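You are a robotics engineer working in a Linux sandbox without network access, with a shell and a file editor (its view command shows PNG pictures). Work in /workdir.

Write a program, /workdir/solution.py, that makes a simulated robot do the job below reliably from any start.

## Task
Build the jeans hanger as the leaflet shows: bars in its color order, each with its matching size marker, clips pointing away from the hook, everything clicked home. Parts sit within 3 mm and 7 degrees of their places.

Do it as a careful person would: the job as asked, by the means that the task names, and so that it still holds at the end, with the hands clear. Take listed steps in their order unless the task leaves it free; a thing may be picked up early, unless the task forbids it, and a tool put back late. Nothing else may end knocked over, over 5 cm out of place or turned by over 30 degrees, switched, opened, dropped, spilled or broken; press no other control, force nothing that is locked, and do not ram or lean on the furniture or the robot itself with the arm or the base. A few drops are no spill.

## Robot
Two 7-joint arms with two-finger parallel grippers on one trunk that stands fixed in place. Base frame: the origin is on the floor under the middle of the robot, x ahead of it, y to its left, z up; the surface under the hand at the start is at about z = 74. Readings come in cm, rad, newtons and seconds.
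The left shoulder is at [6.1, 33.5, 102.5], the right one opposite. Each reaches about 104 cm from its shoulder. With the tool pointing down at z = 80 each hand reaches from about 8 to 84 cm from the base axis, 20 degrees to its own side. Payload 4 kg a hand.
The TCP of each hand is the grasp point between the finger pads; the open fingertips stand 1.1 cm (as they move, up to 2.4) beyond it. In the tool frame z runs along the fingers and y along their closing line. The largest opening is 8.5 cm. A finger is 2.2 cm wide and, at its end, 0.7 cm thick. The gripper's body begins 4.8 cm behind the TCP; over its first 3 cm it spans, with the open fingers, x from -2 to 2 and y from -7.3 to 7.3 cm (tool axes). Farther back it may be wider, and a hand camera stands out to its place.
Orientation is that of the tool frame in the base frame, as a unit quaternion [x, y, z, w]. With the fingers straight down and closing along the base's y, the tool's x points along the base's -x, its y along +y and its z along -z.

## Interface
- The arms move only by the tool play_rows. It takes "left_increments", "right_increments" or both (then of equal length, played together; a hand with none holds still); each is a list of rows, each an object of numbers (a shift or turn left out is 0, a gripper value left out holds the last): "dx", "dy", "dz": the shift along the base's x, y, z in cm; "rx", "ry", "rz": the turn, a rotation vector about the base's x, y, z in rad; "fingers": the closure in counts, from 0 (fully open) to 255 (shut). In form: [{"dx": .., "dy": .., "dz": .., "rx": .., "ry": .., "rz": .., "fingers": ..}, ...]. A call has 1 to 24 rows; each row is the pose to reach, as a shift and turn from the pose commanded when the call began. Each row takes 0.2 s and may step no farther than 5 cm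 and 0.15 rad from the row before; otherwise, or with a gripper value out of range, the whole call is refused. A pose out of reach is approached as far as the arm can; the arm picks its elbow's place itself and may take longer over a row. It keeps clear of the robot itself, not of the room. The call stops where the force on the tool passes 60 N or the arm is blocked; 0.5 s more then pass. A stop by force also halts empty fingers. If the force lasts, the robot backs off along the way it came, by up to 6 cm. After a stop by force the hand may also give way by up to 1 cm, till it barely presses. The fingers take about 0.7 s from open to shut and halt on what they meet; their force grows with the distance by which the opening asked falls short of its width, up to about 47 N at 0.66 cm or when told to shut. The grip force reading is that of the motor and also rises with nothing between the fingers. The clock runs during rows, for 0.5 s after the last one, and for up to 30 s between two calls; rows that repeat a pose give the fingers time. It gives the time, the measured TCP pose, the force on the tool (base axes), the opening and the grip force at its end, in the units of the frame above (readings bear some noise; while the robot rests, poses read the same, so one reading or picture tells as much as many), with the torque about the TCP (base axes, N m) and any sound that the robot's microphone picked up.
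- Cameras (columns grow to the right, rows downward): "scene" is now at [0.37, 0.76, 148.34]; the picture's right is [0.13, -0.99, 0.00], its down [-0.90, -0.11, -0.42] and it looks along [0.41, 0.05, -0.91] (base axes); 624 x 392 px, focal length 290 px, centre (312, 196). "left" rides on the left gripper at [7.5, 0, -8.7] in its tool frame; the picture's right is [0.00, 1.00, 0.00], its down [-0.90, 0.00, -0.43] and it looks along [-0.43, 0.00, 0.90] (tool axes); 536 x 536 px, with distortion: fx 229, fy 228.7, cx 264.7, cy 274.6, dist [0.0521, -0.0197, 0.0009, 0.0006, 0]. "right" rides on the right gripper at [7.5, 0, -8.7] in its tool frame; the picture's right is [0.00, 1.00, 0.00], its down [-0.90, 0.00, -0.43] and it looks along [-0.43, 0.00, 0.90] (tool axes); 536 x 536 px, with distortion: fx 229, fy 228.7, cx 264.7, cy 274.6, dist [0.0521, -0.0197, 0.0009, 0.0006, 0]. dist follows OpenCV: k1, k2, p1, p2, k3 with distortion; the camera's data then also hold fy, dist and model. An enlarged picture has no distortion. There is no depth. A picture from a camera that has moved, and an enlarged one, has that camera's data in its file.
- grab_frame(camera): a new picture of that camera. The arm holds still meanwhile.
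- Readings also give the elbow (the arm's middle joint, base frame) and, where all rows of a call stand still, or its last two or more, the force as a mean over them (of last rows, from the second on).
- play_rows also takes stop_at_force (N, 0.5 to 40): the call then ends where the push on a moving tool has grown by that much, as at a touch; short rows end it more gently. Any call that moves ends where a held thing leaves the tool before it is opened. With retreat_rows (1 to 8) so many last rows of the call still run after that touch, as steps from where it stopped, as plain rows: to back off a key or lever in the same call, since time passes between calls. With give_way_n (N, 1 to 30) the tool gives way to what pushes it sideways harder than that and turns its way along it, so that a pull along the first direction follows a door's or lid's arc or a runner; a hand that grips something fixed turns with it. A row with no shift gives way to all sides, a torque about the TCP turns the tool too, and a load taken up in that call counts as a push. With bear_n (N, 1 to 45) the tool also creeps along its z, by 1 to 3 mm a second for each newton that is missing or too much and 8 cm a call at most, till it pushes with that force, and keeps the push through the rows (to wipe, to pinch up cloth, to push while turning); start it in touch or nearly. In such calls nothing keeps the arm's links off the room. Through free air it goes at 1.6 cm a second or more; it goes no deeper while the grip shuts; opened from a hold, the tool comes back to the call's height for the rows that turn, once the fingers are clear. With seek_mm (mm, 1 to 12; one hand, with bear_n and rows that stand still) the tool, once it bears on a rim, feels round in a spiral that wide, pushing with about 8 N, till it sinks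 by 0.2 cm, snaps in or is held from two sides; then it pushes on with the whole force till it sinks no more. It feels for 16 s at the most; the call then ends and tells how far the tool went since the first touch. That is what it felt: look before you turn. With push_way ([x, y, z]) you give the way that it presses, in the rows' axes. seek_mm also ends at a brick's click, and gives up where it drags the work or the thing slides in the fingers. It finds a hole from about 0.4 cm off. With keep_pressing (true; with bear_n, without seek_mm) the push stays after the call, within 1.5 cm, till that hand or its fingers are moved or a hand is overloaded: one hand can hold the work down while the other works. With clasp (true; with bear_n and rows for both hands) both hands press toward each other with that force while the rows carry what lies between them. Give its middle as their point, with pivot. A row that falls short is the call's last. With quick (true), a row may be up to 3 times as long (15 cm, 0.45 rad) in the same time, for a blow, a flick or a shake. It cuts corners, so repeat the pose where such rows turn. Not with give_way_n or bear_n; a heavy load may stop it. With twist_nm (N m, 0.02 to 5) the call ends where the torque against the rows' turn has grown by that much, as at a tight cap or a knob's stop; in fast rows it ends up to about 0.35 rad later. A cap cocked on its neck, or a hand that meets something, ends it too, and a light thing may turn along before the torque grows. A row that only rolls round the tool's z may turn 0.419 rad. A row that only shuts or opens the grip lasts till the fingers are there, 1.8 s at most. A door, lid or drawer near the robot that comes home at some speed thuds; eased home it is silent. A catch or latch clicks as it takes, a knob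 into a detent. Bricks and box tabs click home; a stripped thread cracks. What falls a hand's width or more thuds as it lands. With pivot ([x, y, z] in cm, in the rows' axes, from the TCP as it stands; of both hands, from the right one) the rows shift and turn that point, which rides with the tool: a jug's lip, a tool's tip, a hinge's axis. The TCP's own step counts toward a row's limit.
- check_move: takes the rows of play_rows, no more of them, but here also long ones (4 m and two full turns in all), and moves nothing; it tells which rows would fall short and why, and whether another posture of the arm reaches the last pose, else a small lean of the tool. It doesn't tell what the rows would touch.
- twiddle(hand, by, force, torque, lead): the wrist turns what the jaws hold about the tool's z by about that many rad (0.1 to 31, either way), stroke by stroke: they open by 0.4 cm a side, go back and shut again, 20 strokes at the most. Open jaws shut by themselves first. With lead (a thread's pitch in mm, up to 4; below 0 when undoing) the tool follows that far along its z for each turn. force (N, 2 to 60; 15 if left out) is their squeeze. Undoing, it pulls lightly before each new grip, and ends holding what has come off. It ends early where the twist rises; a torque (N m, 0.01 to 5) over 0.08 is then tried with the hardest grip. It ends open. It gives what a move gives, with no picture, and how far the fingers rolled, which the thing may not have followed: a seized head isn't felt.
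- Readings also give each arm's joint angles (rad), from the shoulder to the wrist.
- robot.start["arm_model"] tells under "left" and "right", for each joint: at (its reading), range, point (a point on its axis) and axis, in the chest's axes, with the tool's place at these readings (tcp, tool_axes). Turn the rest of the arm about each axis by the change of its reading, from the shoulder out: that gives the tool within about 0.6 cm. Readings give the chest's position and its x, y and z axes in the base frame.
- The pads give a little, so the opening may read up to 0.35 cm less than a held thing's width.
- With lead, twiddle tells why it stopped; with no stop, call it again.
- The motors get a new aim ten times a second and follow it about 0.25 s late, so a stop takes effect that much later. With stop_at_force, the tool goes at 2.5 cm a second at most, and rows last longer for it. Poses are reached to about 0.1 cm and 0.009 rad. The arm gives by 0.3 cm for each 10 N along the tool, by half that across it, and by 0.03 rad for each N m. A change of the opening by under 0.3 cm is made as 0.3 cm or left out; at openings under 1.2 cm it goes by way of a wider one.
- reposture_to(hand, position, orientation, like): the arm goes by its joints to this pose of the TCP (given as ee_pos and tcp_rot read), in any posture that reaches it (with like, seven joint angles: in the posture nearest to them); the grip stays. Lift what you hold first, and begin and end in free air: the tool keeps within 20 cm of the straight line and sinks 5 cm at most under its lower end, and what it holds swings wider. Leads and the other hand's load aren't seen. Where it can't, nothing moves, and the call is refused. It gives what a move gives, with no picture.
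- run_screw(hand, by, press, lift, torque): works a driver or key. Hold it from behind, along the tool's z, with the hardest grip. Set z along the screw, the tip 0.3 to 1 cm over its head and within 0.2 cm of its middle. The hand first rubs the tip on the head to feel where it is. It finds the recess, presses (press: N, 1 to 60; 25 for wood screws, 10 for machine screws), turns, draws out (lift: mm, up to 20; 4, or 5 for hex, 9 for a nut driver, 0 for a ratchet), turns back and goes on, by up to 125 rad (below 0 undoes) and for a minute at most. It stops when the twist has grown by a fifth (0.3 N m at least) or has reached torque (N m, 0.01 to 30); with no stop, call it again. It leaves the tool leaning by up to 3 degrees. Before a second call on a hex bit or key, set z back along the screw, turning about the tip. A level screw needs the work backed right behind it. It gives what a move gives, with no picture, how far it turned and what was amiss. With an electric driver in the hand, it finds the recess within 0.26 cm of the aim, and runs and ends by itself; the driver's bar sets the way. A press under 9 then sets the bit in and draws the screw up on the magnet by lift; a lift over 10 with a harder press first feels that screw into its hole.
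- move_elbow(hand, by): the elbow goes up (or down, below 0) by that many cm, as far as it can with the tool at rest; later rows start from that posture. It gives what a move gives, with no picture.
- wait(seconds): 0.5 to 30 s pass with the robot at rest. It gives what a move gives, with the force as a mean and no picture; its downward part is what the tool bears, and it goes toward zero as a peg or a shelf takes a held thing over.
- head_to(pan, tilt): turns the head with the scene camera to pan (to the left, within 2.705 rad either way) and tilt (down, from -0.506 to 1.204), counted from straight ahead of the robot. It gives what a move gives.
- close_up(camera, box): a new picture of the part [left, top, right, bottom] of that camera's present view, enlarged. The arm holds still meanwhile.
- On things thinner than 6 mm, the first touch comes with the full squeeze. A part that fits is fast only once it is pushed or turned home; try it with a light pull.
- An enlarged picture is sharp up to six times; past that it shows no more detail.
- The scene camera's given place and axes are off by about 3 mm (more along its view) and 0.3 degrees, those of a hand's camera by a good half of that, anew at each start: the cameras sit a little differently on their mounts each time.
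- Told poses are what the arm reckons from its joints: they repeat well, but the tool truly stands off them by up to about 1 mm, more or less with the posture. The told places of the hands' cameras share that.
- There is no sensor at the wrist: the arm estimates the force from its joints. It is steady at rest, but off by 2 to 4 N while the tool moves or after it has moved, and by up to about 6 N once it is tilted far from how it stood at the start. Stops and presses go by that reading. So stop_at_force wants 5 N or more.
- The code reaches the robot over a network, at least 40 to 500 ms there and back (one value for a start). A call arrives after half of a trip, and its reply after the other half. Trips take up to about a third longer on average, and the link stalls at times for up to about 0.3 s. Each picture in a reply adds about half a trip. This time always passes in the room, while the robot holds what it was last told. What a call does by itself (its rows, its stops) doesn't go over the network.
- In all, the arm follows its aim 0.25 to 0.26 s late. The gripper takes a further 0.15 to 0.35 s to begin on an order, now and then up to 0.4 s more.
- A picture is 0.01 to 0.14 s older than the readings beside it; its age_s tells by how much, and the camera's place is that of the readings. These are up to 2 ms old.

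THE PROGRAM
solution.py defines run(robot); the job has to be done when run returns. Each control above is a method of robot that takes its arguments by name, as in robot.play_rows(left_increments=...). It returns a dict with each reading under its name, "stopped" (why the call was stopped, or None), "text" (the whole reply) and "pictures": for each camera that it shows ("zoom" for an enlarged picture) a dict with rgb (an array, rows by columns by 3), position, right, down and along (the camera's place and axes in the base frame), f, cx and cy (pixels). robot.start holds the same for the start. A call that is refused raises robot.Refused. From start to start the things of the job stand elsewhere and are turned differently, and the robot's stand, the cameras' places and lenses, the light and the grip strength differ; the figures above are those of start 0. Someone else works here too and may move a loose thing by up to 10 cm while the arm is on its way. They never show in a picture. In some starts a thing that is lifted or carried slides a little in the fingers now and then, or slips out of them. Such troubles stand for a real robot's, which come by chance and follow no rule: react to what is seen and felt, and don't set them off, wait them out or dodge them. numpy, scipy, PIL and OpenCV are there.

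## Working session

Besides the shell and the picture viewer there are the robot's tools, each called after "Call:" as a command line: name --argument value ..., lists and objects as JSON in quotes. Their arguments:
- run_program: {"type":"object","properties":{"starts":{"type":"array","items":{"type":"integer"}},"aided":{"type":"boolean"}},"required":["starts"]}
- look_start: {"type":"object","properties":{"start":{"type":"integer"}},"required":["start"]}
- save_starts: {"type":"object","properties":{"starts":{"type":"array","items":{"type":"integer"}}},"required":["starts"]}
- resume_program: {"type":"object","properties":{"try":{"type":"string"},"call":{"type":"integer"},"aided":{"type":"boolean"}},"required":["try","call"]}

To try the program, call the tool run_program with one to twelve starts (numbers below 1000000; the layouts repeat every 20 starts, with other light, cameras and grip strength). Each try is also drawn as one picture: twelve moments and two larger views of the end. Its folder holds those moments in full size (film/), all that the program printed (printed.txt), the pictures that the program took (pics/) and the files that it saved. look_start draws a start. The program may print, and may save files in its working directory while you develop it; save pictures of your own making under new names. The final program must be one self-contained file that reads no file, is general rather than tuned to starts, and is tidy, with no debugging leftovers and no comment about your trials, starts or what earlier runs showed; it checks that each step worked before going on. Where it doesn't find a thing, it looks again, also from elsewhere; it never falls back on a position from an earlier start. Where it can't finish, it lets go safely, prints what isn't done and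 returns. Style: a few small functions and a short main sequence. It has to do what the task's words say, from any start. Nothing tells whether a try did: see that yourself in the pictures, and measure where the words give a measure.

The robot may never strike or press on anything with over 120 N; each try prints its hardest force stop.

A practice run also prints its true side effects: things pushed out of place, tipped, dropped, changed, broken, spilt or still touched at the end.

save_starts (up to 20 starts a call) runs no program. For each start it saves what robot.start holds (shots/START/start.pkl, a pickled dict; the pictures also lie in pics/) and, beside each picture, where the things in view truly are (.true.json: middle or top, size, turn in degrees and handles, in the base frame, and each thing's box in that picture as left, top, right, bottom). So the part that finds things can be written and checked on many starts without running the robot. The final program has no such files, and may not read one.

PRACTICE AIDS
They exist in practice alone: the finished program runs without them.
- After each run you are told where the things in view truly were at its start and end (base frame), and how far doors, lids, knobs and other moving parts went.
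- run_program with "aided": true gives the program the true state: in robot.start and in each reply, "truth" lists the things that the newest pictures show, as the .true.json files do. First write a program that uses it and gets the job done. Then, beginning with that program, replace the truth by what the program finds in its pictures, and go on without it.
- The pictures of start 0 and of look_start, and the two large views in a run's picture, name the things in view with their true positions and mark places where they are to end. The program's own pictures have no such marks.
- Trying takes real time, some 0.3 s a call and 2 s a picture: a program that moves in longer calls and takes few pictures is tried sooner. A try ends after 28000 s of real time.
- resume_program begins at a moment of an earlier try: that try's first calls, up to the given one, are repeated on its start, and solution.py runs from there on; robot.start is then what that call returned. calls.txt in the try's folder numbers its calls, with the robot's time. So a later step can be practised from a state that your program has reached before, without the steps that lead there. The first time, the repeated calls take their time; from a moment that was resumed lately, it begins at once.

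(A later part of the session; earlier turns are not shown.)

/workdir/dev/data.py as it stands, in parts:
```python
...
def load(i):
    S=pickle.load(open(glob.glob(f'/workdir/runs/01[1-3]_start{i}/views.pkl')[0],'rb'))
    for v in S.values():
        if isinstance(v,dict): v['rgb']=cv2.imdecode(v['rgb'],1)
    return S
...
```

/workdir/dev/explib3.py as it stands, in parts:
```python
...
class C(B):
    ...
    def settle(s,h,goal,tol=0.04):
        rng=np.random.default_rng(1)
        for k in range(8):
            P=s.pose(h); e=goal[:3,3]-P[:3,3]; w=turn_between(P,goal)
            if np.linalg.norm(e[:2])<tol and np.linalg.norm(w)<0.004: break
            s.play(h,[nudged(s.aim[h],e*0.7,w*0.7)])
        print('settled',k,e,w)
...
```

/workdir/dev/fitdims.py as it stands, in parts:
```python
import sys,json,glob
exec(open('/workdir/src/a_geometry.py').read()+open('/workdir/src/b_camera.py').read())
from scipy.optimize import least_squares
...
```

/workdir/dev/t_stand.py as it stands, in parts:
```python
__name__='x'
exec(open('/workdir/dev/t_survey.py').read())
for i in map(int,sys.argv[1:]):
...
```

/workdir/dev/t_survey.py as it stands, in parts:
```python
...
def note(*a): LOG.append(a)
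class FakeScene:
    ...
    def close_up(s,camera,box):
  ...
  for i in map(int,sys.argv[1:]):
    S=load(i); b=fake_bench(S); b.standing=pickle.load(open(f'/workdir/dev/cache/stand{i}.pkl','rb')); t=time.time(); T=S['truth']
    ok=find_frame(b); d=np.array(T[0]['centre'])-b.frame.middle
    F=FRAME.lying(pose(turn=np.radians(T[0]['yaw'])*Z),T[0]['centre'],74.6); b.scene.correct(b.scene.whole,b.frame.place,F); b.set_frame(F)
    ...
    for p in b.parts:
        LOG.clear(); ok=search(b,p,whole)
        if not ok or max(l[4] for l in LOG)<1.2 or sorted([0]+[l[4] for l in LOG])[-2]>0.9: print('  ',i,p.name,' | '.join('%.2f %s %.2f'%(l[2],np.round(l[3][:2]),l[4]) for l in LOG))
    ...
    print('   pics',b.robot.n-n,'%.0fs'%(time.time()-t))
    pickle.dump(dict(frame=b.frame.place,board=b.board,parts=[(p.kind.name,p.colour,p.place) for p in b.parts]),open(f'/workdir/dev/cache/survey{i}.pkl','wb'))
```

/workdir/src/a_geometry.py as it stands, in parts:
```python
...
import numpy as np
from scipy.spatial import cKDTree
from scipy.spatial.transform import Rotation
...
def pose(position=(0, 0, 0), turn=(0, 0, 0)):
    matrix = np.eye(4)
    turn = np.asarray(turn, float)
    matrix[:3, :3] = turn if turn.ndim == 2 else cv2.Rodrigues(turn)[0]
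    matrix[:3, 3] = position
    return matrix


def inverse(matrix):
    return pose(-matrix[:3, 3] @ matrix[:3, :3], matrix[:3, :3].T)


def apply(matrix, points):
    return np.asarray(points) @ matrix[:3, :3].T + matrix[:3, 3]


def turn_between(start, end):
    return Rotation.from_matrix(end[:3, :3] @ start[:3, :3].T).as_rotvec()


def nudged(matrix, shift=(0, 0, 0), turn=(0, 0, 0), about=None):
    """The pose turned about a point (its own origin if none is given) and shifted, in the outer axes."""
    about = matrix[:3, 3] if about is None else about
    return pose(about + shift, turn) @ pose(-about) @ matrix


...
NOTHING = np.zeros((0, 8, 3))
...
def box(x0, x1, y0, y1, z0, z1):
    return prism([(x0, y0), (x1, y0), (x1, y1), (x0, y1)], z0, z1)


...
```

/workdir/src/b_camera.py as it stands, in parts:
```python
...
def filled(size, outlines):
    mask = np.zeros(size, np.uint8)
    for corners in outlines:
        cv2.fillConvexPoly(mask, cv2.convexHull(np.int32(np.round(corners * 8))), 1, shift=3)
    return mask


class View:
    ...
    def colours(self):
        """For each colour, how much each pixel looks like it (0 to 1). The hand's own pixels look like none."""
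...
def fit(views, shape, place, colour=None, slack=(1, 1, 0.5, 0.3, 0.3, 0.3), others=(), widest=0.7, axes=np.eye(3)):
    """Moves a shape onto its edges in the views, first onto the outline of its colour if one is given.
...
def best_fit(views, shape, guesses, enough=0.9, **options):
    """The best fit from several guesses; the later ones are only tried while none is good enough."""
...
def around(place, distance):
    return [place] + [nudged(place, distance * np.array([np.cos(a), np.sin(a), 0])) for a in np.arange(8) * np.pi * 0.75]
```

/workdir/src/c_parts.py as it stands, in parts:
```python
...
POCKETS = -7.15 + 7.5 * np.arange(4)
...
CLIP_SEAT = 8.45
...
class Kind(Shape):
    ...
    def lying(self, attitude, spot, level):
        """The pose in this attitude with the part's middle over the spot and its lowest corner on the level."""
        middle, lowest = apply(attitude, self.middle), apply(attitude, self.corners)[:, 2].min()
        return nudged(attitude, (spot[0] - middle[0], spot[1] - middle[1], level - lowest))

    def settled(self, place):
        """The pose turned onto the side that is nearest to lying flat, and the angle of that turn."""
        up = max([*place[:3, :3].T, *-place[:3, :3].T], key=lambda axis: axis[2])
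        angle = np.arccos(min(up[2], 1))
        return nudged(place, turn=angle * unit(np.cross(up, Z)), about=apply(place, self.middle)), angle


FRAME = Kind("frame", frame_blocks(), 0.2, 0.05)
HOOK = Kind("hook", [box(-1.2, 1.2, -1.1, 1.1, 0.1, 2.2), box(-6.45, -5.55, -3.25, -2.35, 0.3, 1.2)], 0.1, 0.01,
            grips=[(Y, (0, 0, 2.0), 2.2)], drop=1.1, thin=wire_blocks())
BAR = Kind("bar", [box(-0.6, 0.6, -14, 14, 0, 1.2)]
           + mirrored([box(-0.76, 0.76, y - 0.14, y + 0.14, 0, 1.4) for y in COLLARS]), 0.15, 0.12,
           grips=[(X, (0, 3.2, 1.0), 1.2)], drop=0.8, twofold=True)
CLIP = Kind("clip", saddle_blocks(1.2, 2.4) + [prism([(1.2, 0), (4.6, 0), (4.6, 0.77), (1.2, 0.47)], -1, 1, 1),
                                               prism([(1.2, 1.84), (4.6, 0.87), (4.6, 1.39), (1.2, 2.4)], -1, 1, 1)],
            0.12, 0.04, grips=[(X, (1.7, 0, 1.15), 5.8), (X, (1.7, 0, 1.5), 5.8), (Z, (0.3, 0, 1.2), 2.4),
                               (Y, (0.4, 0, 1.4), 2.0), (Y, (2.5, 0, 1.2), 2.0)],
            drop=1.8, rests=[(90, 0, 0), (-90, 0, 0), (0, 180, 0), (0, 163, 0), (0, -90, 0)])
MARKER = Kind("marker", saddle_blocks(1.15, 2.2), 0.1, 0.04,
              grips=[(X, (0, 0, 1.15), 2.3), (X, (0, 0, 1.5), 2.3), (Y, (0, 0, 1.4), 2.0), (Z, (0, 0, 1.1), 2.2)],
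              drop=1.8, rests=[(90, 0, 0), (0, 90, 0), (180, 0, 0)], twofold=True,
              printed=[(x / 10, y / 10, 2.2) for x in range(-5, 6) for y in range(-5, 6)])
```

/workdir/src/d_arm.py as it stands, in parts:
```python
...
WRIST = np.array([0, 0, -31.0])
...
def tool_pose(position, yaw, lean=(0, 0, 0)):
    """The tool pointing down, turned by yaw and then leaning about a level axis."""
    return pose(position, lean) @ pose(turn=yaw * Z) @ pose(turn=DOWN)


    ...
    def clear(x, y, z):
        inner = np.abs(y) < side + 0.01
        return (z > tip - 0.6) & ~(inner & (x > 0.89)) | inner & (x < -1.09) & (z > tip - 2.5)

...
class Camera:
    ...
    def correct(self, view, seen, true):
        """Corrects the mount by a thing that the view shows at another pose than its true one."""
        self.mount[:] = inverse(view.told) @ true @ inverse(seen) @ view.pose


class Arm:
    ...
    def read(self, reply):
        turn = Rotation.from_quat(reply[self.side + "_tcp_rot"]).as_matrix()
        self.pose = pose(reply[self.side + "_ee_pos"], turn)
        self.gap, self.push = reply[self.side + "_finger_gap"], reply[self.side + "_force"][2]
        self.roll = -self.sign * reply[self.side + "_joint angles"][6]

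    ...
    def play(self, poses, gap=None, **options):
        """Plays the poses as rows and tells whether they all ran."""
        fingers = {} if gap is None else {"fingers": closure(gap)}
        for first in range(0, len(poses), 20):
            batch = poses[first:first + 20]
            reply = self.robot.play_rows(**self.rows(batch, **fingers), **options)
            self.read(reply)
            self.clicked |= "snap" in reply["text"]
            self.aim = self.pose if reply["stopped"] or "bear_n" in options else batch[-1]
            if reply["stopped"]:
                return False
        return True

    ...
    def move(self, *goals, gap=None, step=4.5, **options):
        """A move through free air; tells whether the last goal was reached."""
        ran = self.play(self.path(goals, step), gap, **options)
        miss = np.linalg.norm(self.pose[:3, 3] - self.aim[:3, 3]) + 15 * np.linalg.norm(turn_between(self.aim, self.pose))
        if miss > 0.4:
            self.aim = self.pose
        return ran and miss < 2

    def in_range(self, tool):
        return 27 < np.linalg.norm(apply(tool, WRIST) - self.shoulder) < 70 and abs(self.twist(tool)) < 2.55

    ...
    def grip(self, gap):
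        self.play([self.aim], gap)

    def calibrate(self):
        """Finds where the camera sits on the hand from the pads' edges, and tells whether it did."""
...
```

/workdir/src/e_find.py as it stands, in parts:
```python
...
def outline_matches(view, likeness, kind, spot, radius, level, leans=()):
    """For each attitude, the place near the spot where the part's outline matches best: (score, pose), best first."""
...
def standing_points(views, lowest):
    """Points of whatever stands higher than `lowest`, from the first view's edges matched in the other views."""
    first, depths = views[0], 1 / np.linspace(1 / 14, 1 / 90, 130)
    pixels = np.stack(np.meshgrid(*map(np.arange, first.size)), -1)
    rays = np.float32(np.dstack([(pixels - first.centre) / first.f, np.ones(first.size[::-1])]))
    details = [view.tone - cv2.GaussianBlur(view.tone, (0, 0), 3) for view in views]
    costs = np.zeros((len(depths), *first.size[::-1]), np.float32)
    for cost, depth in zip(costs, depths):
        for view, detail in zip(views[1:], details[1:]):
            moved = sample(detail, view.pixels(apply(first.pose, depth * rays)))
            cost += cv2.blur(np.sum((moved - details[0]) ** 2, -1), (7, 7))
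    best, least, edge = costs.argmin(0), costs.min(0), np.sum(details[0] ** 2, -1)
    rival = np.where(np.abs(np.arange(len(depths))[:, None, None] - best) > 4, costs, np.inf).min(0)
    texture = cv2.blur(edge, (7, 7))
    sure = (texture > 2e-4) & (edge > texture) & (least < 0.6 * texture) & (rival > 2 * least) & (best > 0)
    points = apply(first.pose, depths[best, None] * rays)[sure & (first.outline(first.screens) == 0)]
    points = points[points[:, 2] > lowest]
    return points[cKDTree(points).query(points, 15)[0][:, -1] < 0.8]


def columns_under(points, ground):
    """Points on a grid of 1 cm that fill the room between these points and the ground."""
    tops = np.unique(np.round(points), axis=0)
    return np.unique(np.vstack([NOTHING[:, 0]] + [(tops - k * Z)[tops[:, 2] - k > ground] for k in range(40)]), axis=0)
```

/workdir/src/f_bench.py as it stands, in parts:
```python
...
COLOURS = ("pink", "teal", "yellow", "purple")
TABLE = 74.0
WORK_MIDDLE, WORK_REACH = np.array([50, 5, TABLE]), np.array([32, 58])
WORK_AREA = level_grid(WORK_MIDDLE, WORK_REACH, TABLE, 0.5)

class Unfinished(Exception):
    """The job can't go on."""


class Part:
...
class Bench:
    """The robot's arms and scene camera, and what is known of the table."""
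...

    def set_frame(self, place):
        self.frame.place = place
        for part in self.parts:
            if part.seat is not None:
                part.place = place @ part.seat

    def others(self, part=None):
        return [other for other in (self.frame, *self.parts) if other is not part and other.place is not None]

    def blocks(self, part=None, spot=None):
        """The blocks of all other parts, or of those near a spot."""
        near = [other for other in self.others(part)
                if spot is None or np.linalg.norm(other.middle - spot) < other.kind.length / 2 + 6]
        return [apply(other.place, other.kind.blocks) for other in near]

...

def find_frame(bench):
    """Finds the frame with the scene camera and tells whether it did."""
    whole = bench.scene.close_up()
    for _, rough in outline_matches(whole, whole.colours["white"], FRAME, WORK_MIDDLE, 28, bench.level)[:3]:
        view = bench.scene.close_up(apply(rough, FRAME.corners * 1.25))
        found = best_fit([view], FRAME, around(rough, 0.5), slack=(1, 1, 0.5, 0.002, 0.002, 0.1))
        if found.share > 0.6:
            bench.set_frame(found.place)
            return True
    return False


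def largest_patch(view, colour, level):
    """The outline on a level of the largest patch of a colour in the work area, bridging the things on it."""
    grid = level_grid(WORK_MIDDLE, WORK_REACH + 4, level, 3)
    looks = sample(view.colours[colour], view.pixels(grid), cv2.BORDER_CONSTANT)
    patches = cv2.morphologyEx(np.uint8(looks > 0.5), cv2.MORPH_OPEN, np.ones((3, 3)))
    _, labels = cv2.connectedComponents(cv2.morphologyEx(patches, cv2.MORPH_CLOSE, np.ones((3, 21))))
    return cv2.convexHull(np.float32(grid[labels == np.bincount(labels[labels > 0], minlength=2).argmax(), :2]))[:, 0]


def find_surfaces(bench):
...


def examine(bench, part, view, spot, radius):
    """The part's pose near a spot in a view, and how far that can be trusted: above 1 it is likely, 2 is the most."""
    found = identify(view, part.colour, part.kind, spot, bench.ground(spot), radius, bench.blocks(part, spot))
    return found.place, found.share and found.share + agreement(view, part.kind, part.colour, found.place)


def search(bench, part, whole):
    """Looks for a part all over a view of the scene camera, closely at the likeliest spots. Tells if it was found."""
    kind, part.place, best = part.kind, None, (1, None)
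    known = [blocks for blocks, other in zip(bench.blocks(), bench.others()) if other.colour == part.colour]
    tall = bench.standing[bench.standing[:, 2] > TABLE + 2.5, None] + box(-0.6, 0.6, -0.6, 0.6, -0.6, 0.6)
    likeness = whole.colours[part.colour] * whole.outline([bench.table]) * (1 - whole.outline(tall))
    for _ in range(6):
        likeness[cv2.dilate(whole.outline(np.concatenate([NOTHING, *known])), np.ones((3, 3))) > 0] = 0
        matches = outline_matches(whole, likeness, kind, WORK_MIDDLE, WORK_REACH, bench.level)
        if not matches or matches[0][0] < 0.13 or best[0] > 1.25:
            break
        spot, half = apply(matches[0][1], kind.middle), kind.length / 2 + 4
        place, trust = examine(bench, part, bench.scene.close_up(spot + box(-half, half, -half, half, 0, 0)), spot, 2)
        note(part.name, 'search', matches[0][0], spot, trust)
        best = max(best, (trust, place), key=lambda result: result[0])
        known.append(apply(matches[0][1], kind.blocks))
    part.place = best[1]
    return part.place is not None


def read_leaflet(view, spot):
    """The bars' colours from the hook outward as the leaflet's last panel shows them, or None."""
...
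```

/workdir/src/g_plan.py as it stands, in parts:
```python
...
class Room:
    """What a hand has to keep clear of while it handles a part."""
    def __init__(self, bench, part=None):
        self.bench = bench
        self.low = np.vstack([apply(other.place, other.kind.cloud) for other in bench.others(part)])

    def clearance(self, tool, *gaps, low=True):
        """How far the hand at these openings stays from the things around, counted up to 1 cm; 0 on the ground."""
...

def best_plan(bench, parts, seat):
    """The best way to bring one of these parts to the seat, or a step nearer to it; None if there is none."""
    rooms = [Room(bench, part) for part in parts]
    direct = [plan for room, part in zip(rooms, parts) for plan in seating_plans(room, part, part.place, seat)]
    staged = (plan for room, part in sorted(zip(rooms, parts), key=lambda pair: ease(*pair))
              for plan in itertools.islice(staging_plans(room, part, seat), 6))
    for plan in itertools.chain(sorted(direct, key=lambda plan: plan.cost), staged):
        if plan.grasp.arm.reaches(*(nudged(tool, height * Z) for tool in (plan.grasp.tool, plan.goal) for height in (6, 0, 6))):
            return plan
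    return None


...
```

```bash
cd /workdir; python3 - <<'E'
s=open('src/e_find.py').read()
a=s.index('    points = points[points[:, 2] > lowest]')
s=s[:a]+'''    points = points[points[:, 2] > lowest]
    return points[cKDTree(points).query(points, 15)[0][:, -1] < 0.8]


def columns_under(points, ground):
    """Points on a grid of 1 cm that fill the room under these points. Those that float by themselves are left out."""
    tops = np.unique(np.round(points), axis=0)
    tree = cKDTree(tops)
    groups = connected_components(tree.sparse_distance_matrix(tree, 2.9))[1]
    tops = tops[np.isin(groups, groups[tops[:, 2] < ground + 12])]
    return np.unique(np.vstack([(tops - k * Z)[tops[:, 2] - k > ground] for k in range(40)]), axis=0)
'''
open('src/e_find.py','w').write(s)
s=open('src/a_geometry.py').read()
s=s.replace("from scipy.spatial import cKDTree","from scipy.sparse.csgraph import connected_components\nfrom scipy.spatial import cKDTree")
open('src/a_geometry.py','w').write(s)
s=open('src/d_arm.py').read()
s=s.replace('''    def in_range(self, tool):''','''    def settle(self, goal):
        """Corrects the commanded pose until the measured one is at the goal."""
        for _ in range(6):
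            shift, turn = goal[:3, 3] - self.pose[:3, 3], turn_between(self.pose, goal)
            if np.linalg.norm(shift * (1, 1, 0.3)) < 0.04 and np.linalg.norm(turn) < 0.004:
                break
            self.play([nudged(self.aim, 0.7 * shift, 0.7 * turn)])
        note('settled', _, shift, turn)

    def lower(self, depth, force, step=0.3):
        """Goes straight down till the hand meets something, and tells whether it went all the way."""
        drops = np.linspace(0, depth, int(abs(depth) / step) + 2)[1:]
        return self.play([nudged(self.aim, -drop * Z) for drop in drops], stop_at_force=force)

    def bear(self, force, **options):
        self.play([self.aim] * (1 if options else 8), bear_n=force, push_way=[0, 0, -1], **options)

    def in_range(self, tool):''')
s=s.replace('''            self.read(reply)
            self.clicked''','''            self.read(reply)
            note('played', self, reply, options)
            self.clicked''')
open('src/d_arm.py','w').write(s)

s=open('src/f_bench.py').read()
s=s.replace('''class Unfinished(Exception):
    """The job can't go on."""
''','''class Trouble(Exception):
    """A step didn't go as planned."""
''')
a=s.index('def find_frame'); b=s.index('def largest_patch')
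s=s[:a]+'''def find_frame(bench, look):
    """The frame's pose in the pictures that `look` takes, or None."""
    whole = look()
    for _, rough in outline_matches(whole, whole.colours["white"], FRAME, WORK_MIDDLE, 28, bench.level)[:3]:
        view = look(apply(rough, FRAME.corners * 1.25))
        found = best_fit([view], FRAME, around(rough, 0.5), slack=(1, 1, 0.5, 0.002, 0.002, 0.1),
                         others=[apply(rough @ part.seat, part.kind.blocks) for part in bench.parts if part.seat is not None])
        note('frame', found.share, found.place)
        if found.share > 0.6:
            return found.place
    return None


'''+s[b:]
s=s.replace('''def search(bench, part, whole):
    """Looks for a part all over a view of the scene camera, closely at the likeliest spots. Tells if it was found."""
    kind, part.place, best = part.kind, None, (1, None)''','''def search(bench, part, whole, look):
    """Looks for a part all over a view, and closely at the likeliest spots."""
    kind, best = part.kind, (1, None)''').replace("bench.scene.close_up(spot + box(-half, half, -half, half, 0, 0)), spot, 2)","look(spot + box(-half, half, -half, half, 0, 0)), spot, 2)").replace('''    part.place = best[1]
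    return part.place is not None
''','''    part.place = best[1]
''')
s=s.replace('''    return found.place, found.share and''','''    flat, tilt = part.kind.settled(found.place)
    place = flat if tilt < 0.7 / part.kind.length ** 0.5 * 0.3 else found.place
    return place, found.share and''').replace("0.7 / part.kind.length ** 0.5 * 0.3","0.22 / np.sqrt(part.kind.length)")
s=s.replace('''    def set_frame(self, place):
        self.frame.place = place
        for part in self.parts:
            if part.seat is not None:
                part.place = place @ part.seat
''','''    def set_frame(self, place):
        self.frame.place = FRAME.lying(FRAME.settled(place)[0], apply(place, FRAME.middle), self.level)
        for part in self.parts:
            if part.seat is not None:
                part.place = self.frame.place @ part.seat

    def loose(self):
        return [part for part in self.parts if part.seat is None]
''')
open('src/f_bench.py','w').write(s)
s=open('dev/t_survey.py').read()
s=s.replace("ok=find_frame(b);","b.frame.place=find_frame(b,b.scene.close_up); ok=True;").replace("LOG.clear(); ok=search(b,p,whole)","LOG.clear(); search(b,p,whole,b.scene.close_up); ok=p.place is not None")
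open('dev/t_survey.py','w').write(s)
E
cat > src/h_move.py <<'E'


# ---------------------------------------------------------------- getting about, and looking round

def raised(tool, height):
    return nudged(tool, max(0, height - tool[2, 3]) * Z)


def park(bench, *arms):
    for arm in arms:
        if not arm.parked:
            arm.move(raised(arm.aim, bench.level + 14), raised(arm.aim, bench.level + 14) if arm.aim[0, 3] < 45 else
                     raised(nudged(arm.aim, (45 - arm.aim[0, 3]) * X), 95), tool_pose((22, arm.sign * 66, 100), arm.sign * 0.75 * np.pi))
            arm.parked = True


def routes(bench, arm, goal):
    """Ways to a pose, the low and direct ones first: each goes up, across and down."""
    for height in bench.level + np.array([7, 14, 24]):
        start, end = raised(arm.aim, height), raised(goal, height)
        middle = np.array([45, (start[1, 3] + end[1, 3]) / 2, max(start[2, 3], end[2, 3])])
        for via in ([], [pose(start[:3, 3], end[:3, :3])], [pose(end[:3, 3], start[:3, :3])],
                    [pose(middle, start[:3, :3]), pose(middle, end[:3, :3])]):
            yield [start, *via, end, goal]


def travel(bench, arm, goal, gap=None):
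    """Moves a hand over the parts and round whatever stands, with the other arm out of the way."""
    park(bench, *(other for other in bench.arms if other is not arm))
    room, gaps = Room(bench), {round(arm.gap, 1), round(gap or arm.gap, 1)}

    def merit(route):
        path = arm.path(route, 2, 0.1)
        spans = [np.linalg.norm(apply(tool, WRIST) - arm.shoulder) for tool in path]
        return min(min(spans) - 25, 72 - max(spans), *(room.clearance(tool, *gaps, low=False) for tool in path))

    needed = min(0.9, *(room.clearance(tool, *gaps, low=False) - 0.1 for tool in (arm.aim, goal)))
    route = next((route for route in routes(bench, arm, goal) if merit(route) >= needed), None)
    arm.parked = False
    if not arm.move(*(route or max(routes(bench, arm, goal), key=merit)), gap=gap, step=3.5):
        raise Trouble(f"the {arm.side} arm was stopped on its way")


def lookouts(bench):
    """Gives the scene camera's way of taking pictures, and then a hand camera's from one place after another."""
    park(bench, *bench.arms)
    yield bench.scene.close_up
    for arm, (x, y, lean) in itertools.product(bench.arms[::-1], ((48, 8, 0.7), (34, 8, 0), (34, 42, 0), (50, 35, 0.7))):
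        travel(bench, arm, tool_pose((x, arm.sign * y, 100), np.pi, -lean * Y), 8.5)
        yield arm.look


def first_found(bench, name, finder):
    """What the finder makes of the first lookout from which it sees anything."""
    for look in lookouts(bench):
        found = finder(look)
        if found is not None:
            return found
    raise Trouble(f"the {name} can't be made out")


def find_parts(bench):
    """Finds the frame and all loose parts afresh."""
    for part in bench.loose():
        part.place = None
    bench.set_frame(first_found(bench, "frame", functools.partial(find_frame, bench)))
    for look in lookouts(bench):
        whole = look(WORK_AREA)
        for part in bench.loose():
            if part.place is None:
                search(bench, part, whole, look)
        if all(part.place is not None for part in bench.loose()):
            return


def look_round(bench, arm):
    """Takes three pictures of this arm's side of the table, calibrates its camera and measures the frame with it."""
    middle, views = bench.frame.middle, []
    outlook = tool_pose((middle[0] + 5, middle[1] + 24 * arm.sign - 10, 106), arm.sign * np.pi / 2, -0.4 * Y)
    for shift in ((0, 0, 0), (0, -5 * arm.sign, 0), (-4.5, 0, -2)):
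        travel(bench, arm, nudged(outlook, shift), 8.5)
        views.append(arm.look())
    for shift in (-9, -5, -13):
        travel(bench, arm, tool_pose((middle[0], middle[1] + shift * arm.sign, bench.level + 13), arm.sign * np.pi / 2), 6)
        if arm.calibrate():
            break
    travel(bench, arm, tool_pose((middle[0], middle[1] - 2, bench.level + 15), np.pi / 2 * (arm.sign + 1) - np.pi / 2), 8.5)
    found = find_frame(bench, arm.look)
    return standing_points(views, TABLE + 4.5), found


def survey(bench):
    """Learns the table: the frame, the board, whatever stands around, and where the cameras truly sit."""
    park(bench, *bench.arms[::-1])
    bench.robot.head_to(pan=0, tilt=0.89)
    bench.scene = Camera(bench.robot, "scene", bench.robot.grab_frame(camera="scene")["pictures"]["scene"])
    bench.set_frame(first_found(bench, "frame", functools.partial(find_frame, bench)))
    find_surfaces(bench)
    points, frames = zip(*(look_round(bench, arm) for arm in bench.arms))
    frames = [place for place in frames if place is not None]
    if not frames:
        raise Trouble("the hands' cameras don't see the frame")
    bench.standing, bench.level = columns_under(np.vstack(points), TABLE), np.mean([place[2, 3] for place in frames])
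    bench.set_frame(frames[-1])
    park(bench, *bench.arms)
    seen = find_frame(bench, bench.scene.close_up)
    if seen is not None and np.linalg.norm((seen - bench.frame.place)[:3, 3]) < 2:
        bench.scene.correct(bench.scene.whole, seen, bench.frame.place)
        find_surfaces(bench)


def colour_order(bench):
    """Reads the bars' order off the leaflet that stands behind the frame."""
    offset = bench.standing - bench.frame.middle
    sheet = bench.standing[(offset[:, 0] > 0) & (np.abs(offset[:, 1]) < 26) & (offset[:, 2] < 14)]
    if not len(sheet):
        raise Trouble("no leaflet stands behind the frame")
    spot = np.array([np.percentile(sheet[:, 0], 15), np.median(sheet[:, 1]), TABLE + 9])
    return first_found(bench, "leaflet", lambda look: read_leaflet(look(spot + box(0, 0, -24, 24, -10, 10)), spot))
E
cat > src/i_build.py <<'E'


# ---------------------------------------------------------------- taking parts and seating them

def look_at(bench, arm, part):
    """Measures a loose part and its neighbours from the hand."""
    spot, half = part.middle, part.kind.length / 2 + 5
    view = arm.look(spot + box(-half, half, -half, half, 0, 0))
    place, trust = examine(bench, part, view, spot, 2)
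    note('look', part, place, trust, view)
    if trust < 1.1:
        raise Trouble(f"the {part.name} isn't where it was")
    part.place = place
    for other in bench.loose():
        if other is not part and other.place is not None and np.linalg.norm(other.middle - spot) < half + 2:
            found = fit([view], other.kind, other.place, slack=(0.5, 0.5, 0.1, 0.03, 0.03, 0.1), widest=0.5)
            other.place = found.place if found.share > 0.75 else other.place


def approach(bench, plan, planner):
    """Hovers over the planned grasp, looks at the part and plans anew from what it sees."""
    for _ in range(2):
        last = plan.grasp
        travel(bench, last.arm, nudged(last.tool, 6 * Z), last.opening)
        look_at(bench, last.arm, plan.part)
        plan = planner([plan.part])
        if plan is None or np.linalg.norm(turn_between(last.tool, plan.grasp.tool)) < 0.5:
            break
    return plan


def take(bench, plan):
    """Grips the part and lifts it. Gives its pose in the tool's axes."""
    part, (_, arm, tool, width, opening) = plan.part, plan.grasp
    note('take', plan)
    travel(bench, arm, nudged(tool, 5 * Z), opening)
    arm.move(nudged(tool, 3 * Z))
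    if not arm.lower(3, 8, 0.45) and arm.pose[2, 3] > tool[2, 3] + 0.3:
        raise Trouble(f"the fingers met something beside the {part.name}")
    arm.grip(0)
    hold = inverse(arm.pose) @ part.place
    hold[1, 3] = (inverse(tool) @ part.place)[1, 3]
    if not -0.4 < arm.gap - width < 0.2:
        arm.grip(opening)
        raise Trouble(f"the fingers missed the {part.name}")
    part.place = None
    arm.move(nudged(arm.aim, 5 * Z), step=2)
    return hold


def check_held(arm, part, width):
    if arm.gap < width - 0.5:
        raise Trouble(f"the {part.name} slipped out of the fingers")


def put_down(bench, arm, part, hold, goal):
    """Lowers a held part onto the ground with the tool at the goal, and lets go."""
    travel(bench, arm, nudged(goal, 5 * Z))
    arm.move(nudged(goal, 2.4 * Z))
    if not arm.lower(2.4, 6):
        arm.move(nudged(arm.aim, 0.1 * Z))
    resting = part.kind.settled(arm.pose @ hold)[0]
    part.place = part.kind.lying(resting, apply(resting, part.kind.middle), bench.level)
    arm.grip(min(arm.gap + 1.2, 8.5))
    arm.move(nudged(arm.aim, 5 * Z), step=1.5)


def sight_seat(bench, arm, part, hold, seat):
    """Measures the held part and its seat in the same pictures. Gives the part's pose in the hand and the seat's."""
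    kind, held = part.kind, arm.pose @ hold
    views = [arm.look(), arm.look(apply(arm.pose, box(-3, 5, -4.2, 4.2, 2, 5)) if kind is not BAR else apply(arm.pose, box(6, 13, -4, 4, 2, 5)))]
    in_hand = best_fit(views[kind is not BAR:], kind, [nudged(held, 0.5 * arm.pose[:3, :3] @ way) for way in (0 * X, Z, -Z, X, -X)],
                       0.8, slack=(0.5, 0.05, 0.5, 0.01, 0.2, 0.01), axes=arm.pose[:3, :3], widest=0.5)
    cover = [apply(in_hand.place, kind.blocks)]
    frame = best_fit(views, FRAME, around(bench.frame.place, 0.5), 0.75, slack=(1, 1, 0.1, 0.003, 0.003, 0.05),
                     others=cover + bench.blocks(bench.frame), widest=0.5)
    note('sight', part, in_hand, hold, frame, views)
    if in_hand.share < 0.5:
        raise Trouble(f"the {part.name} doesn't sit in the fingers as it should")
    if frame.share < 0.5:
        raise Trouble("the frame isn't where it was")
    bench.set_frame(frame.place)
    target = frame.place @ seat
    if kind in (CLIP, MARKER):
        bar = min((other for other in bench.parts if other.kind is BAR), key=lambda other: abs(other.seat[0, 3] - seat[0, 3]))
        found = fit(views[1:], BAR, frame.place @ bar.seat, slack=(0.1, 0.1, 0.03, 0.001, 0.001, 0.002),
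                    others=cover + bench.blocks(bar), widest=0.2)
        note('bar', found, frame.place @ bar.seat, views[1], in_hand, kind)
        target = found.place @ inverse(bar.seat) @ seat
    return inverse(arm.pose) @ in_hand.place, target


def press_home(arm, goal, drop):
    """Lowers the held part into its seat, feeling for it if it stands on the rim, and presses till it clicks.

    Tells whether the part went past the rim."""
    def left():
        return arm.pose[2, 3] - goal[2, 3]

    arm.clicked = False
    arm.settle(nudged(goal, (drop + 0.25) * Z))
    arm.lower(drop + 0.4, 6, 0.2)
    note('touched', left(), arm.pose, goal)
    if left() > drop - 0.45:
        arm.bear(20, seek_mm=2.5)
        note('sought', left(), arm.pose, goal)
        if left() > drop - 0.45:
            return False
    for force in (30, 45):
        if not arm.clicked:
            arm.bear(force)
            note('pressed', left(), arm.pose, goal)
    if not arm.clicked:
        arm.play([nudged(arm.aim, -depth * Z) for depth in np.r_[0.3:2.8:0.2]])
        arm.move(nudged(arm.pose, 0.0 * Z))
        note('pushed', left(), arm.pose, goal)
    return True


def seat_part(bench, plan, hold, seat):
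    """Carries a held part over its seat and clicks it home."""
    part, arm, width = plan.part, plan.grasp.arm, plan.grasp.width
    seat = min((seat @ flip for flip in part.kind.flips),
               key=lambda way: np.linalg.norm(turn_between(bench.frame.place @ way, plan.goal @ hold)))
    goal, over = plan.goal, (part.kind.drop + 0.7) * Z
    travel(bench, arm, nudged(goal, over + 1.5 * Z))
    for _ in range(4):
        for _ in range(3):
            arm.move(nudged(goal, over), step=1, stop_at_force=8)
            check_held(arm, part, width)
            hold, target = sight_seat(bench, arm, part, hold, seat)
            last, goal = goal, target @ inverse(hold)
            if np.abs(goal - last).max() < 0.6:
                break
        arm.move(nudged(goal, over))
        if press_home(arm, goal, part.kind.drop):
            break
    else:
        raise Trouble(f"the {part.name} doesn't find its seat")
    clicked = arm.clicked
    arm.grip(arm.gap + 0.55)
    arm.move(nudged(arm.aim, 4 * Z), step=1)
    part.seat, part.place = seat, bench.frame.place @ seat
    note('seated', part, clicked, bench, arm)


def in_the_way(bench, kind, seat):
    """The loose parts that lie where this one or the fingers that seat it have to go."""
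    margin = 0.5 + 1.9 * np.abs(kind.grips[0].across)
    low, high = kind.cloud.min(0) - margin, kind.cloud.max(0) + margin
    into = inverse(bench.frame.place @ seat)
    return [part for part in bench.loose() if part.place is not None
            and np.any(np.all(((points := apply(into @ part.place, part.kind.cloud)) > low) & (points < high), 1))]


def advance(bench, kind, colour, seat):
    """Takes one part: to the seat if it can, or else to a better place. Tells whether the seat is filled."""
    wanted = [part for part in bench.loose() if (part.kind, part.colour) == (kind, colour) and part.place is not None]
    if not wanted:
        raise Trouble(f"no {colour} {kind.name} is to be seen")
    blockers = in_the_way(bench, kind, seat)
    planner = functools.partial(best_plan, bench, seat=seat, direct=not blockers)
    plan = planner(blockers or wanted)
    if plan is None and not blockers:
        planner = functools.partial(best_plan, bench, seat=seat, direct=False)
        plan = planner([other for other in bench.loose() if other.place is not None and other not in wanted
                        and min(np.linalg.norm(other.middle - part.middle) for part in wanted) < 7])
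    if plan is None:
        raise Trouble(f"there is no way to take a {colour} {kind.name}")
    plan = approach(bench, plan, planner)
    if plan is None:
        return False
    hold = take(bench, plan)
    arm = plan.grasp.arm
    try:
        if plan.seats:
            seat_part(bench, plan, hold, seat)
        else:
            put_down(bench, arm, plan.part, hold, plan.goal)
    except Trouble:
        if arm.gap > plan.grasp.width - 0.5:
            put_down(bench, arm, plan.part, hold, plan.grasp.tool)
        raise
    return plan.seats


def fill(bench, kind, colour, seat):
    for _ in range(10):
        try:
            if advance(bench, kind, colour, seat):
                return
        except Trouble as trouble:
            print(f"Looking again: {trouble}.")
            find_parts(bench)
    raise Trouble(f"a {colour} {kind.name} couldn't be fitted")


def steps_of(order):
    """The leaflet's steps: each part's kind and colour, and its seat in the frame's axes."""
    return ([(HOOK, "black", pose((-15.25, 0, 0.4)))]
            + [(BAR, colour, pose((x, 0, 0.8))) for x, colour in zip(POCKETS, order)]
            + [(CLIP, "black", pose((x, y, 0.4))) for y in (-CLIP_SEAT, CLIP_SEAT) for x in POCKETS]
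            + [(MARKER, colour, pose((x, 0, 0.4))) for x, colour in zip(POCKETS, order)])


def run(robot):
    bench = Bench(robot)
    try:
        survey(bench)
        steps = steps_of(colour_order(bench))
        bench.parts = [Part(kind, colour) for kind, colour, _ in steps[1:] + steps[:1]]
        find_parts(bench)
        note('surveyed', bench)
        for step in steps:
            fill(bench, *step)
        print("The hanger is built.")
    except Trouble as trouble:
        print(f"Not finished: {trouble}. Still loose: {', '.join(part.name for part in bench.loose()) or 'everything'}.")
    park(bench, *bench.arms)
E
python3 - <<'E'
s=open('/workdir/src/g_plan.py').read()
s=s.replace("def best_plan(bench, parts, seat):","def best_plan(bench, parts, seat, direct):").replace("    direct = [plan for room, part in zip(rooms, parts) for plan","    straight = [plan for room, part in zip(rooms, parts) if direct for plan").replace("sorted(direct, key","sorted(straight, key")
s=s.replace("self.low = np.vstack([apply(","self.low = np.vstack([NOTHING[:, 0]] + [apply(")
open('/workdir/src/g_plan.py','w').write(s)
E
cat > dev/t_plan.py <<'E'
__name__='x'
exec(open('/workdir/dev/t_survey.py').read())
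def mkbench(i):
    st=pickle.load(open(f'/workdir/shots/{i}/start.pkl','rb'))
    class R: start=st
    b=Bench(R); s=pickle.load(open(f'/workdir/dev/cache/survey{i}.pkl','rb')); b.level=74.6
    b.standing=pickle.load(open(f'/workdir/dev/cache/stand{i}.pkl','rb')); b.board=s['board']; K={k.name:k for k in (HOOK,BAR,CLIP,MARKER)}
    b.parts=[Part(K[k],c,p) for k,c,p in s['parts']]; b.set_frame(s['frame'])
    for p in b.parts:
        f,t=p.kind.settled(p.place)
        if t<0.22/np.sqrt(p.kind.length): p.place=f
    for a in b.arms: a.reaches=lambda *g:True; a.parked=True
    return b
OUT=[]
def approach(bench,plan,planner): return plan
def take(bench,plan):
    for a in bench.arms: a.parked=a is not plan.grasp.arm
    global CUR; CUR=plan
    return inverse(plan.grasp.tool)@plan.part.place
def lean(T): return round(np.degrees(np.arcsin(T[2,0])))
def seat_part(bench,plan,hold,seat):
    p=plan.part; OUT.append(f'{plan.grasp.arm.side[0].upper()}{p.kind.name[0]}'+(f'({plan.grasp.cost:.1f})' if plan.grasp.cost>2.2 else '')); p.seat=seat; p.place=bench.frame.place@seat
def put_down(bench,arm,part,hold,goal):
    r,t=part.kind.settled(goal@hold); z0=part.place[2,2]; part.place=part.kind.lying(r,apply(r,part.kind.middle),74.6); d=part.middle-bench.frame.middle
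    OUT.append(f'[{arm.side[0]}{part.kind.name[0]} {z0:.0f}>{r[2,2]:.0f} {lean(CUR.grasp.tool)}/{lean(goal)} w{CUR.grasp.width} c{CUR.grasp.cost:.1f} @{d[0]:.0f},{d[1]:.0f}]')
def find_parts(b): raise Trouble('stop')
for i in map(int,sys.argv[1:]):
    b=mkbench(i); t=time.time(); OUT.clear()
    try:
        for st in steps_of(COLOURS): fill(b,*st)
    except Trouble as e: OUT.append('FAIL')
    print(i,'%.0fs'%(time.time()-t),*OUT,flush=True)
E
ls shots; export OMP_NUM_THREADS=1; (python3 dev/t_stand.py 0 1 2 3 4 5 6 7 8 9 &  python3 dev/t_stand.py 10 11 12 13 14 15 16 17 18 19; wait);  (timeout 200 python3 dev/t_plan.py 0 1 2 3 > /tmp/a.txt 2>&1 &  timeout 200 python3 dev/t_plan.py 5 7 10 18 > /tmp/b.txt 2>&1; wait); cat /tmp/a.txt /tmp/b.txt
```

```text
0
1
10
11
12
13
14
15
16
17
18
19
2
3
4
5
6
7
8
9
0 5s Rh Lb Lb Lb Lb Lc Lc Rc [rc -0>1 -24/58 w5.8 c1.2 @3,-34] Rc [rc 0>1 -24/58 w5.8 c1.4 @8,-29] Rc [rc -0>0 0/0 w5.8 c1.0 @10,-34] [rc 0>1 -24/58 w5.8 c1.5 @10,-34] Rc [rc -0>0 0/0 w2.4 c0.7 @10,-29] [rc 0>1 -24/58 w5.8 c1.3 @10,-29] Rc [rc 0>0 -12/-12 w5.8 c1.4 @7,-34] [rc 0>1 -24/58 w5.8 c1.5 @7,-34] Rc Rm [rm 0>1 -24/58 w2.3 c1.3 @-10,-36] Rm Rm(2.7) [rm 1>1 -12/-12 w2.3 c0.0 @-12,-36] Rm
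1 4s Lh Lb Lb Lb Lb Rc Rc [rc -0>1 -24/58 w5.8 c1.2 @4,-30] Rc [rc -0>1 -24/58 w5.8 c1.2 @-7,-28] Rc [rc 0>1 -24/58 w5.8 c1.2 @-0,-33] Rc [rc -0>1 -24/58 w5.8 c1.3 @10,-28] Rc [rc 0>0 -12/-12 w2.4 c0.8 @10,-33] [rc 0>1 -24/58 w5.8 c1.3 @10,-33] Rc [rc -0>0 0/0 w5.8 c1.3 @4,-33] [rc 0>1 -24/58 w5.8 c1.4 @5,-33] Rc Lm Rm Rm Rm
Looking again: there is no way to take a black clip.
2 3s Rh Lb Lb Lb Lb Rc Rc Rc [rc 0>1 -24/58 w5.8 c1.4 @-2,-28] Rc [rc -0>1 -24/58 w5.8 c1.2 @-5,-29] Rc [rc -0>0 0/0 w5.8 c0.0 @-0,-33] [rc 0>1 -24/58 w5.8 c1.4 @-0,-33] Rc [rc -0>0 -24/-24 w5.8 c1.5 @10,-29] [rc 0>1 -24/58 w5.8 c1.4 @10,-29] Rc FAIL
3 7s Rh Lb Lb Lb Lb Lc [lc 0>1 -12/58 w5.8 c1.3 @-9,32] Lc [lc 0>1 -24/58 w5.8 c1.4 @10,-29] Lc [lc 0>1 -24/58 w5.8 c1.4 @8,-29] Lc [rc -0>1 -24/58 w5.8 c1.6 @8,-29] Rc [rc 0>1 -12/58 w5.8 c3.4 @8,-31] Rc [rc 0>0 0/0 w2.4 c0.2 @10,-34] [rc 0>1 -24/58 w5.8 c1.3 @10,-34] Rc [rc 0>0 -12/-12 w2.4 c0.6 @-10,-34] [rc 0>1 -24/58 w5.8 c1.3 @-10,-34] Lc Lm Lm Rm [rm 1>1 0/0 w2.3 c0.0 @-4,-36] Rm
Looking again: there is no way to take a purple marker.
5 6s Rh Lb Lb Lb Lb Rc Rc [rc 0>1 -24/58 w5.8 c1.2 @10,-30] Rc [rc 0>1 -24/58 w5.8 c1.9 @11,-28] Rc [rc -0>1 -24/58 w5.8 c1.3 @-7,-28] Rc [rc -0>0 0/0 w2.4 c0.1 @1,-28] [rc 0>1 -24/58 w5.8 c1.3 @5,-30] Rc [lc 0>1 -24/58 w5.8 c2.4 @-0,-33] Rc [rc 0>0 0/0 w2.4 c0.8 @11,-33] [rc 0>1 -24/58 w5.8 c1.3 @11,-33] Rc Lm(2.3) Lm Rm FAIL
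7 6s Rh Lb Lb Lb Lb Rc(3.2) [rc 1>1 0/0 w2.0 c0.1 @-7,-33] Rc [rc -0>1 -24/58 w5.8 c0.0 @-7,-29] Rc [rc -0>1 -12/58 w5.8 c0.6 @-5,-29] Rc [rc 0>1 -12/58 w5.8 c1.4 @-10,-29] Rc [rc 0>0 0/0 w5.8 c0.0 @-0,-33] [rc 0>1 -24/58 w5.8 c1.4 @-0,-33] Rc [rc -0>0 0/0 w5.8 c0.0 @7,-33] [rc 0>1 -24/58 w5.8 c1.4 @7,-33] Rc [rc -0>-0 -12/-12 w2.4 c0.8 @10,-33] [rc -0>1 -24/58 w5.8 c1.3 @10,-33] Rc Rm [rm 1>1 0/0 w2.0 c0.1 @-8,-34] Rm Rm Rm
Looking again: there is no way to take a black clip.
10 5s Lh Lb Lb Lb Lb Rc Rc Rc [rm 1>1 0/0 w2.3 c0.1 @-0,-33] [rc -0>1 -24/58 w5.8 c1.2 @-7,32] Lc [lc 0>1 -24/58 w5.8 c1.4 @7,32] Lc [rc -0>1 -24/58 w5.8 c2.4 @7,-29] Rc [rc 0>0 -12/-12 w2.4 c1.4 @10,-33] [rc 0>1 -24/58 w5.8 c1.3 @10,-33] Rc FAIL
Looking again: there is no way to take a black clip.
18 4s Lh Lb Lb Lb Lb Lc Lc Rc [rc 0>1 -12/58 w5.8 c1.2 @-5,-33] Rc [rc 0>1 -12/58 w5.8 c1.4 @5,-33] Rc [lc -0>1 -24/58 w5.8 c2.3 @-0,-29] Rc [rc -1>0 0/58 w2.0 c0.2 @7,-29] [rc 0>1 -24/58 w2.0 c0.1 @7,-29] Rc [rm 1>1 0/0 w2.0 c0.0 @3,-34] FAIL
```

```bash
cd /workdir; ls; ls src dev; wc -l src/*; cat dev/build.sh
```

```text
dev
pics
runs
shots
solution.py
src
start0
dev:
build.sh
cache
data.py
e1.py
e2.py
e3.py
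e4.py
e5.py
e6.py
e7.py
e8.py
e9.py
explib.py
explib2.py
explib3.py
f1.py
f2.py
f3.py
f4.py
f5.py
fitdims.py
meas.py
mont.py
t_near.py
t_plan.py
t_stand.py
t_survey.py

src:
a_geometry.py
b_camera.py
c_parts.py
d_arm.py
e_find.py
f_bench.py
g_plan.py
h_move.py
i_build.py
  104 src/a_geometry.py
  190 src/b_camera.py
   81 src/c_parts.py
  184 src/d_arm.py
  130 src/e_find.py
  135 src/f_bench.py
  129 src/g_plan.py
  119 src/h_move.py
  219 src/i_build.py
 1291 total
#!/bin/bash
# usage: dev/build.sh out.py extra files...
out=$1; shift
cat /workdir/src/[a-z]_*.py "$@" > $out
```

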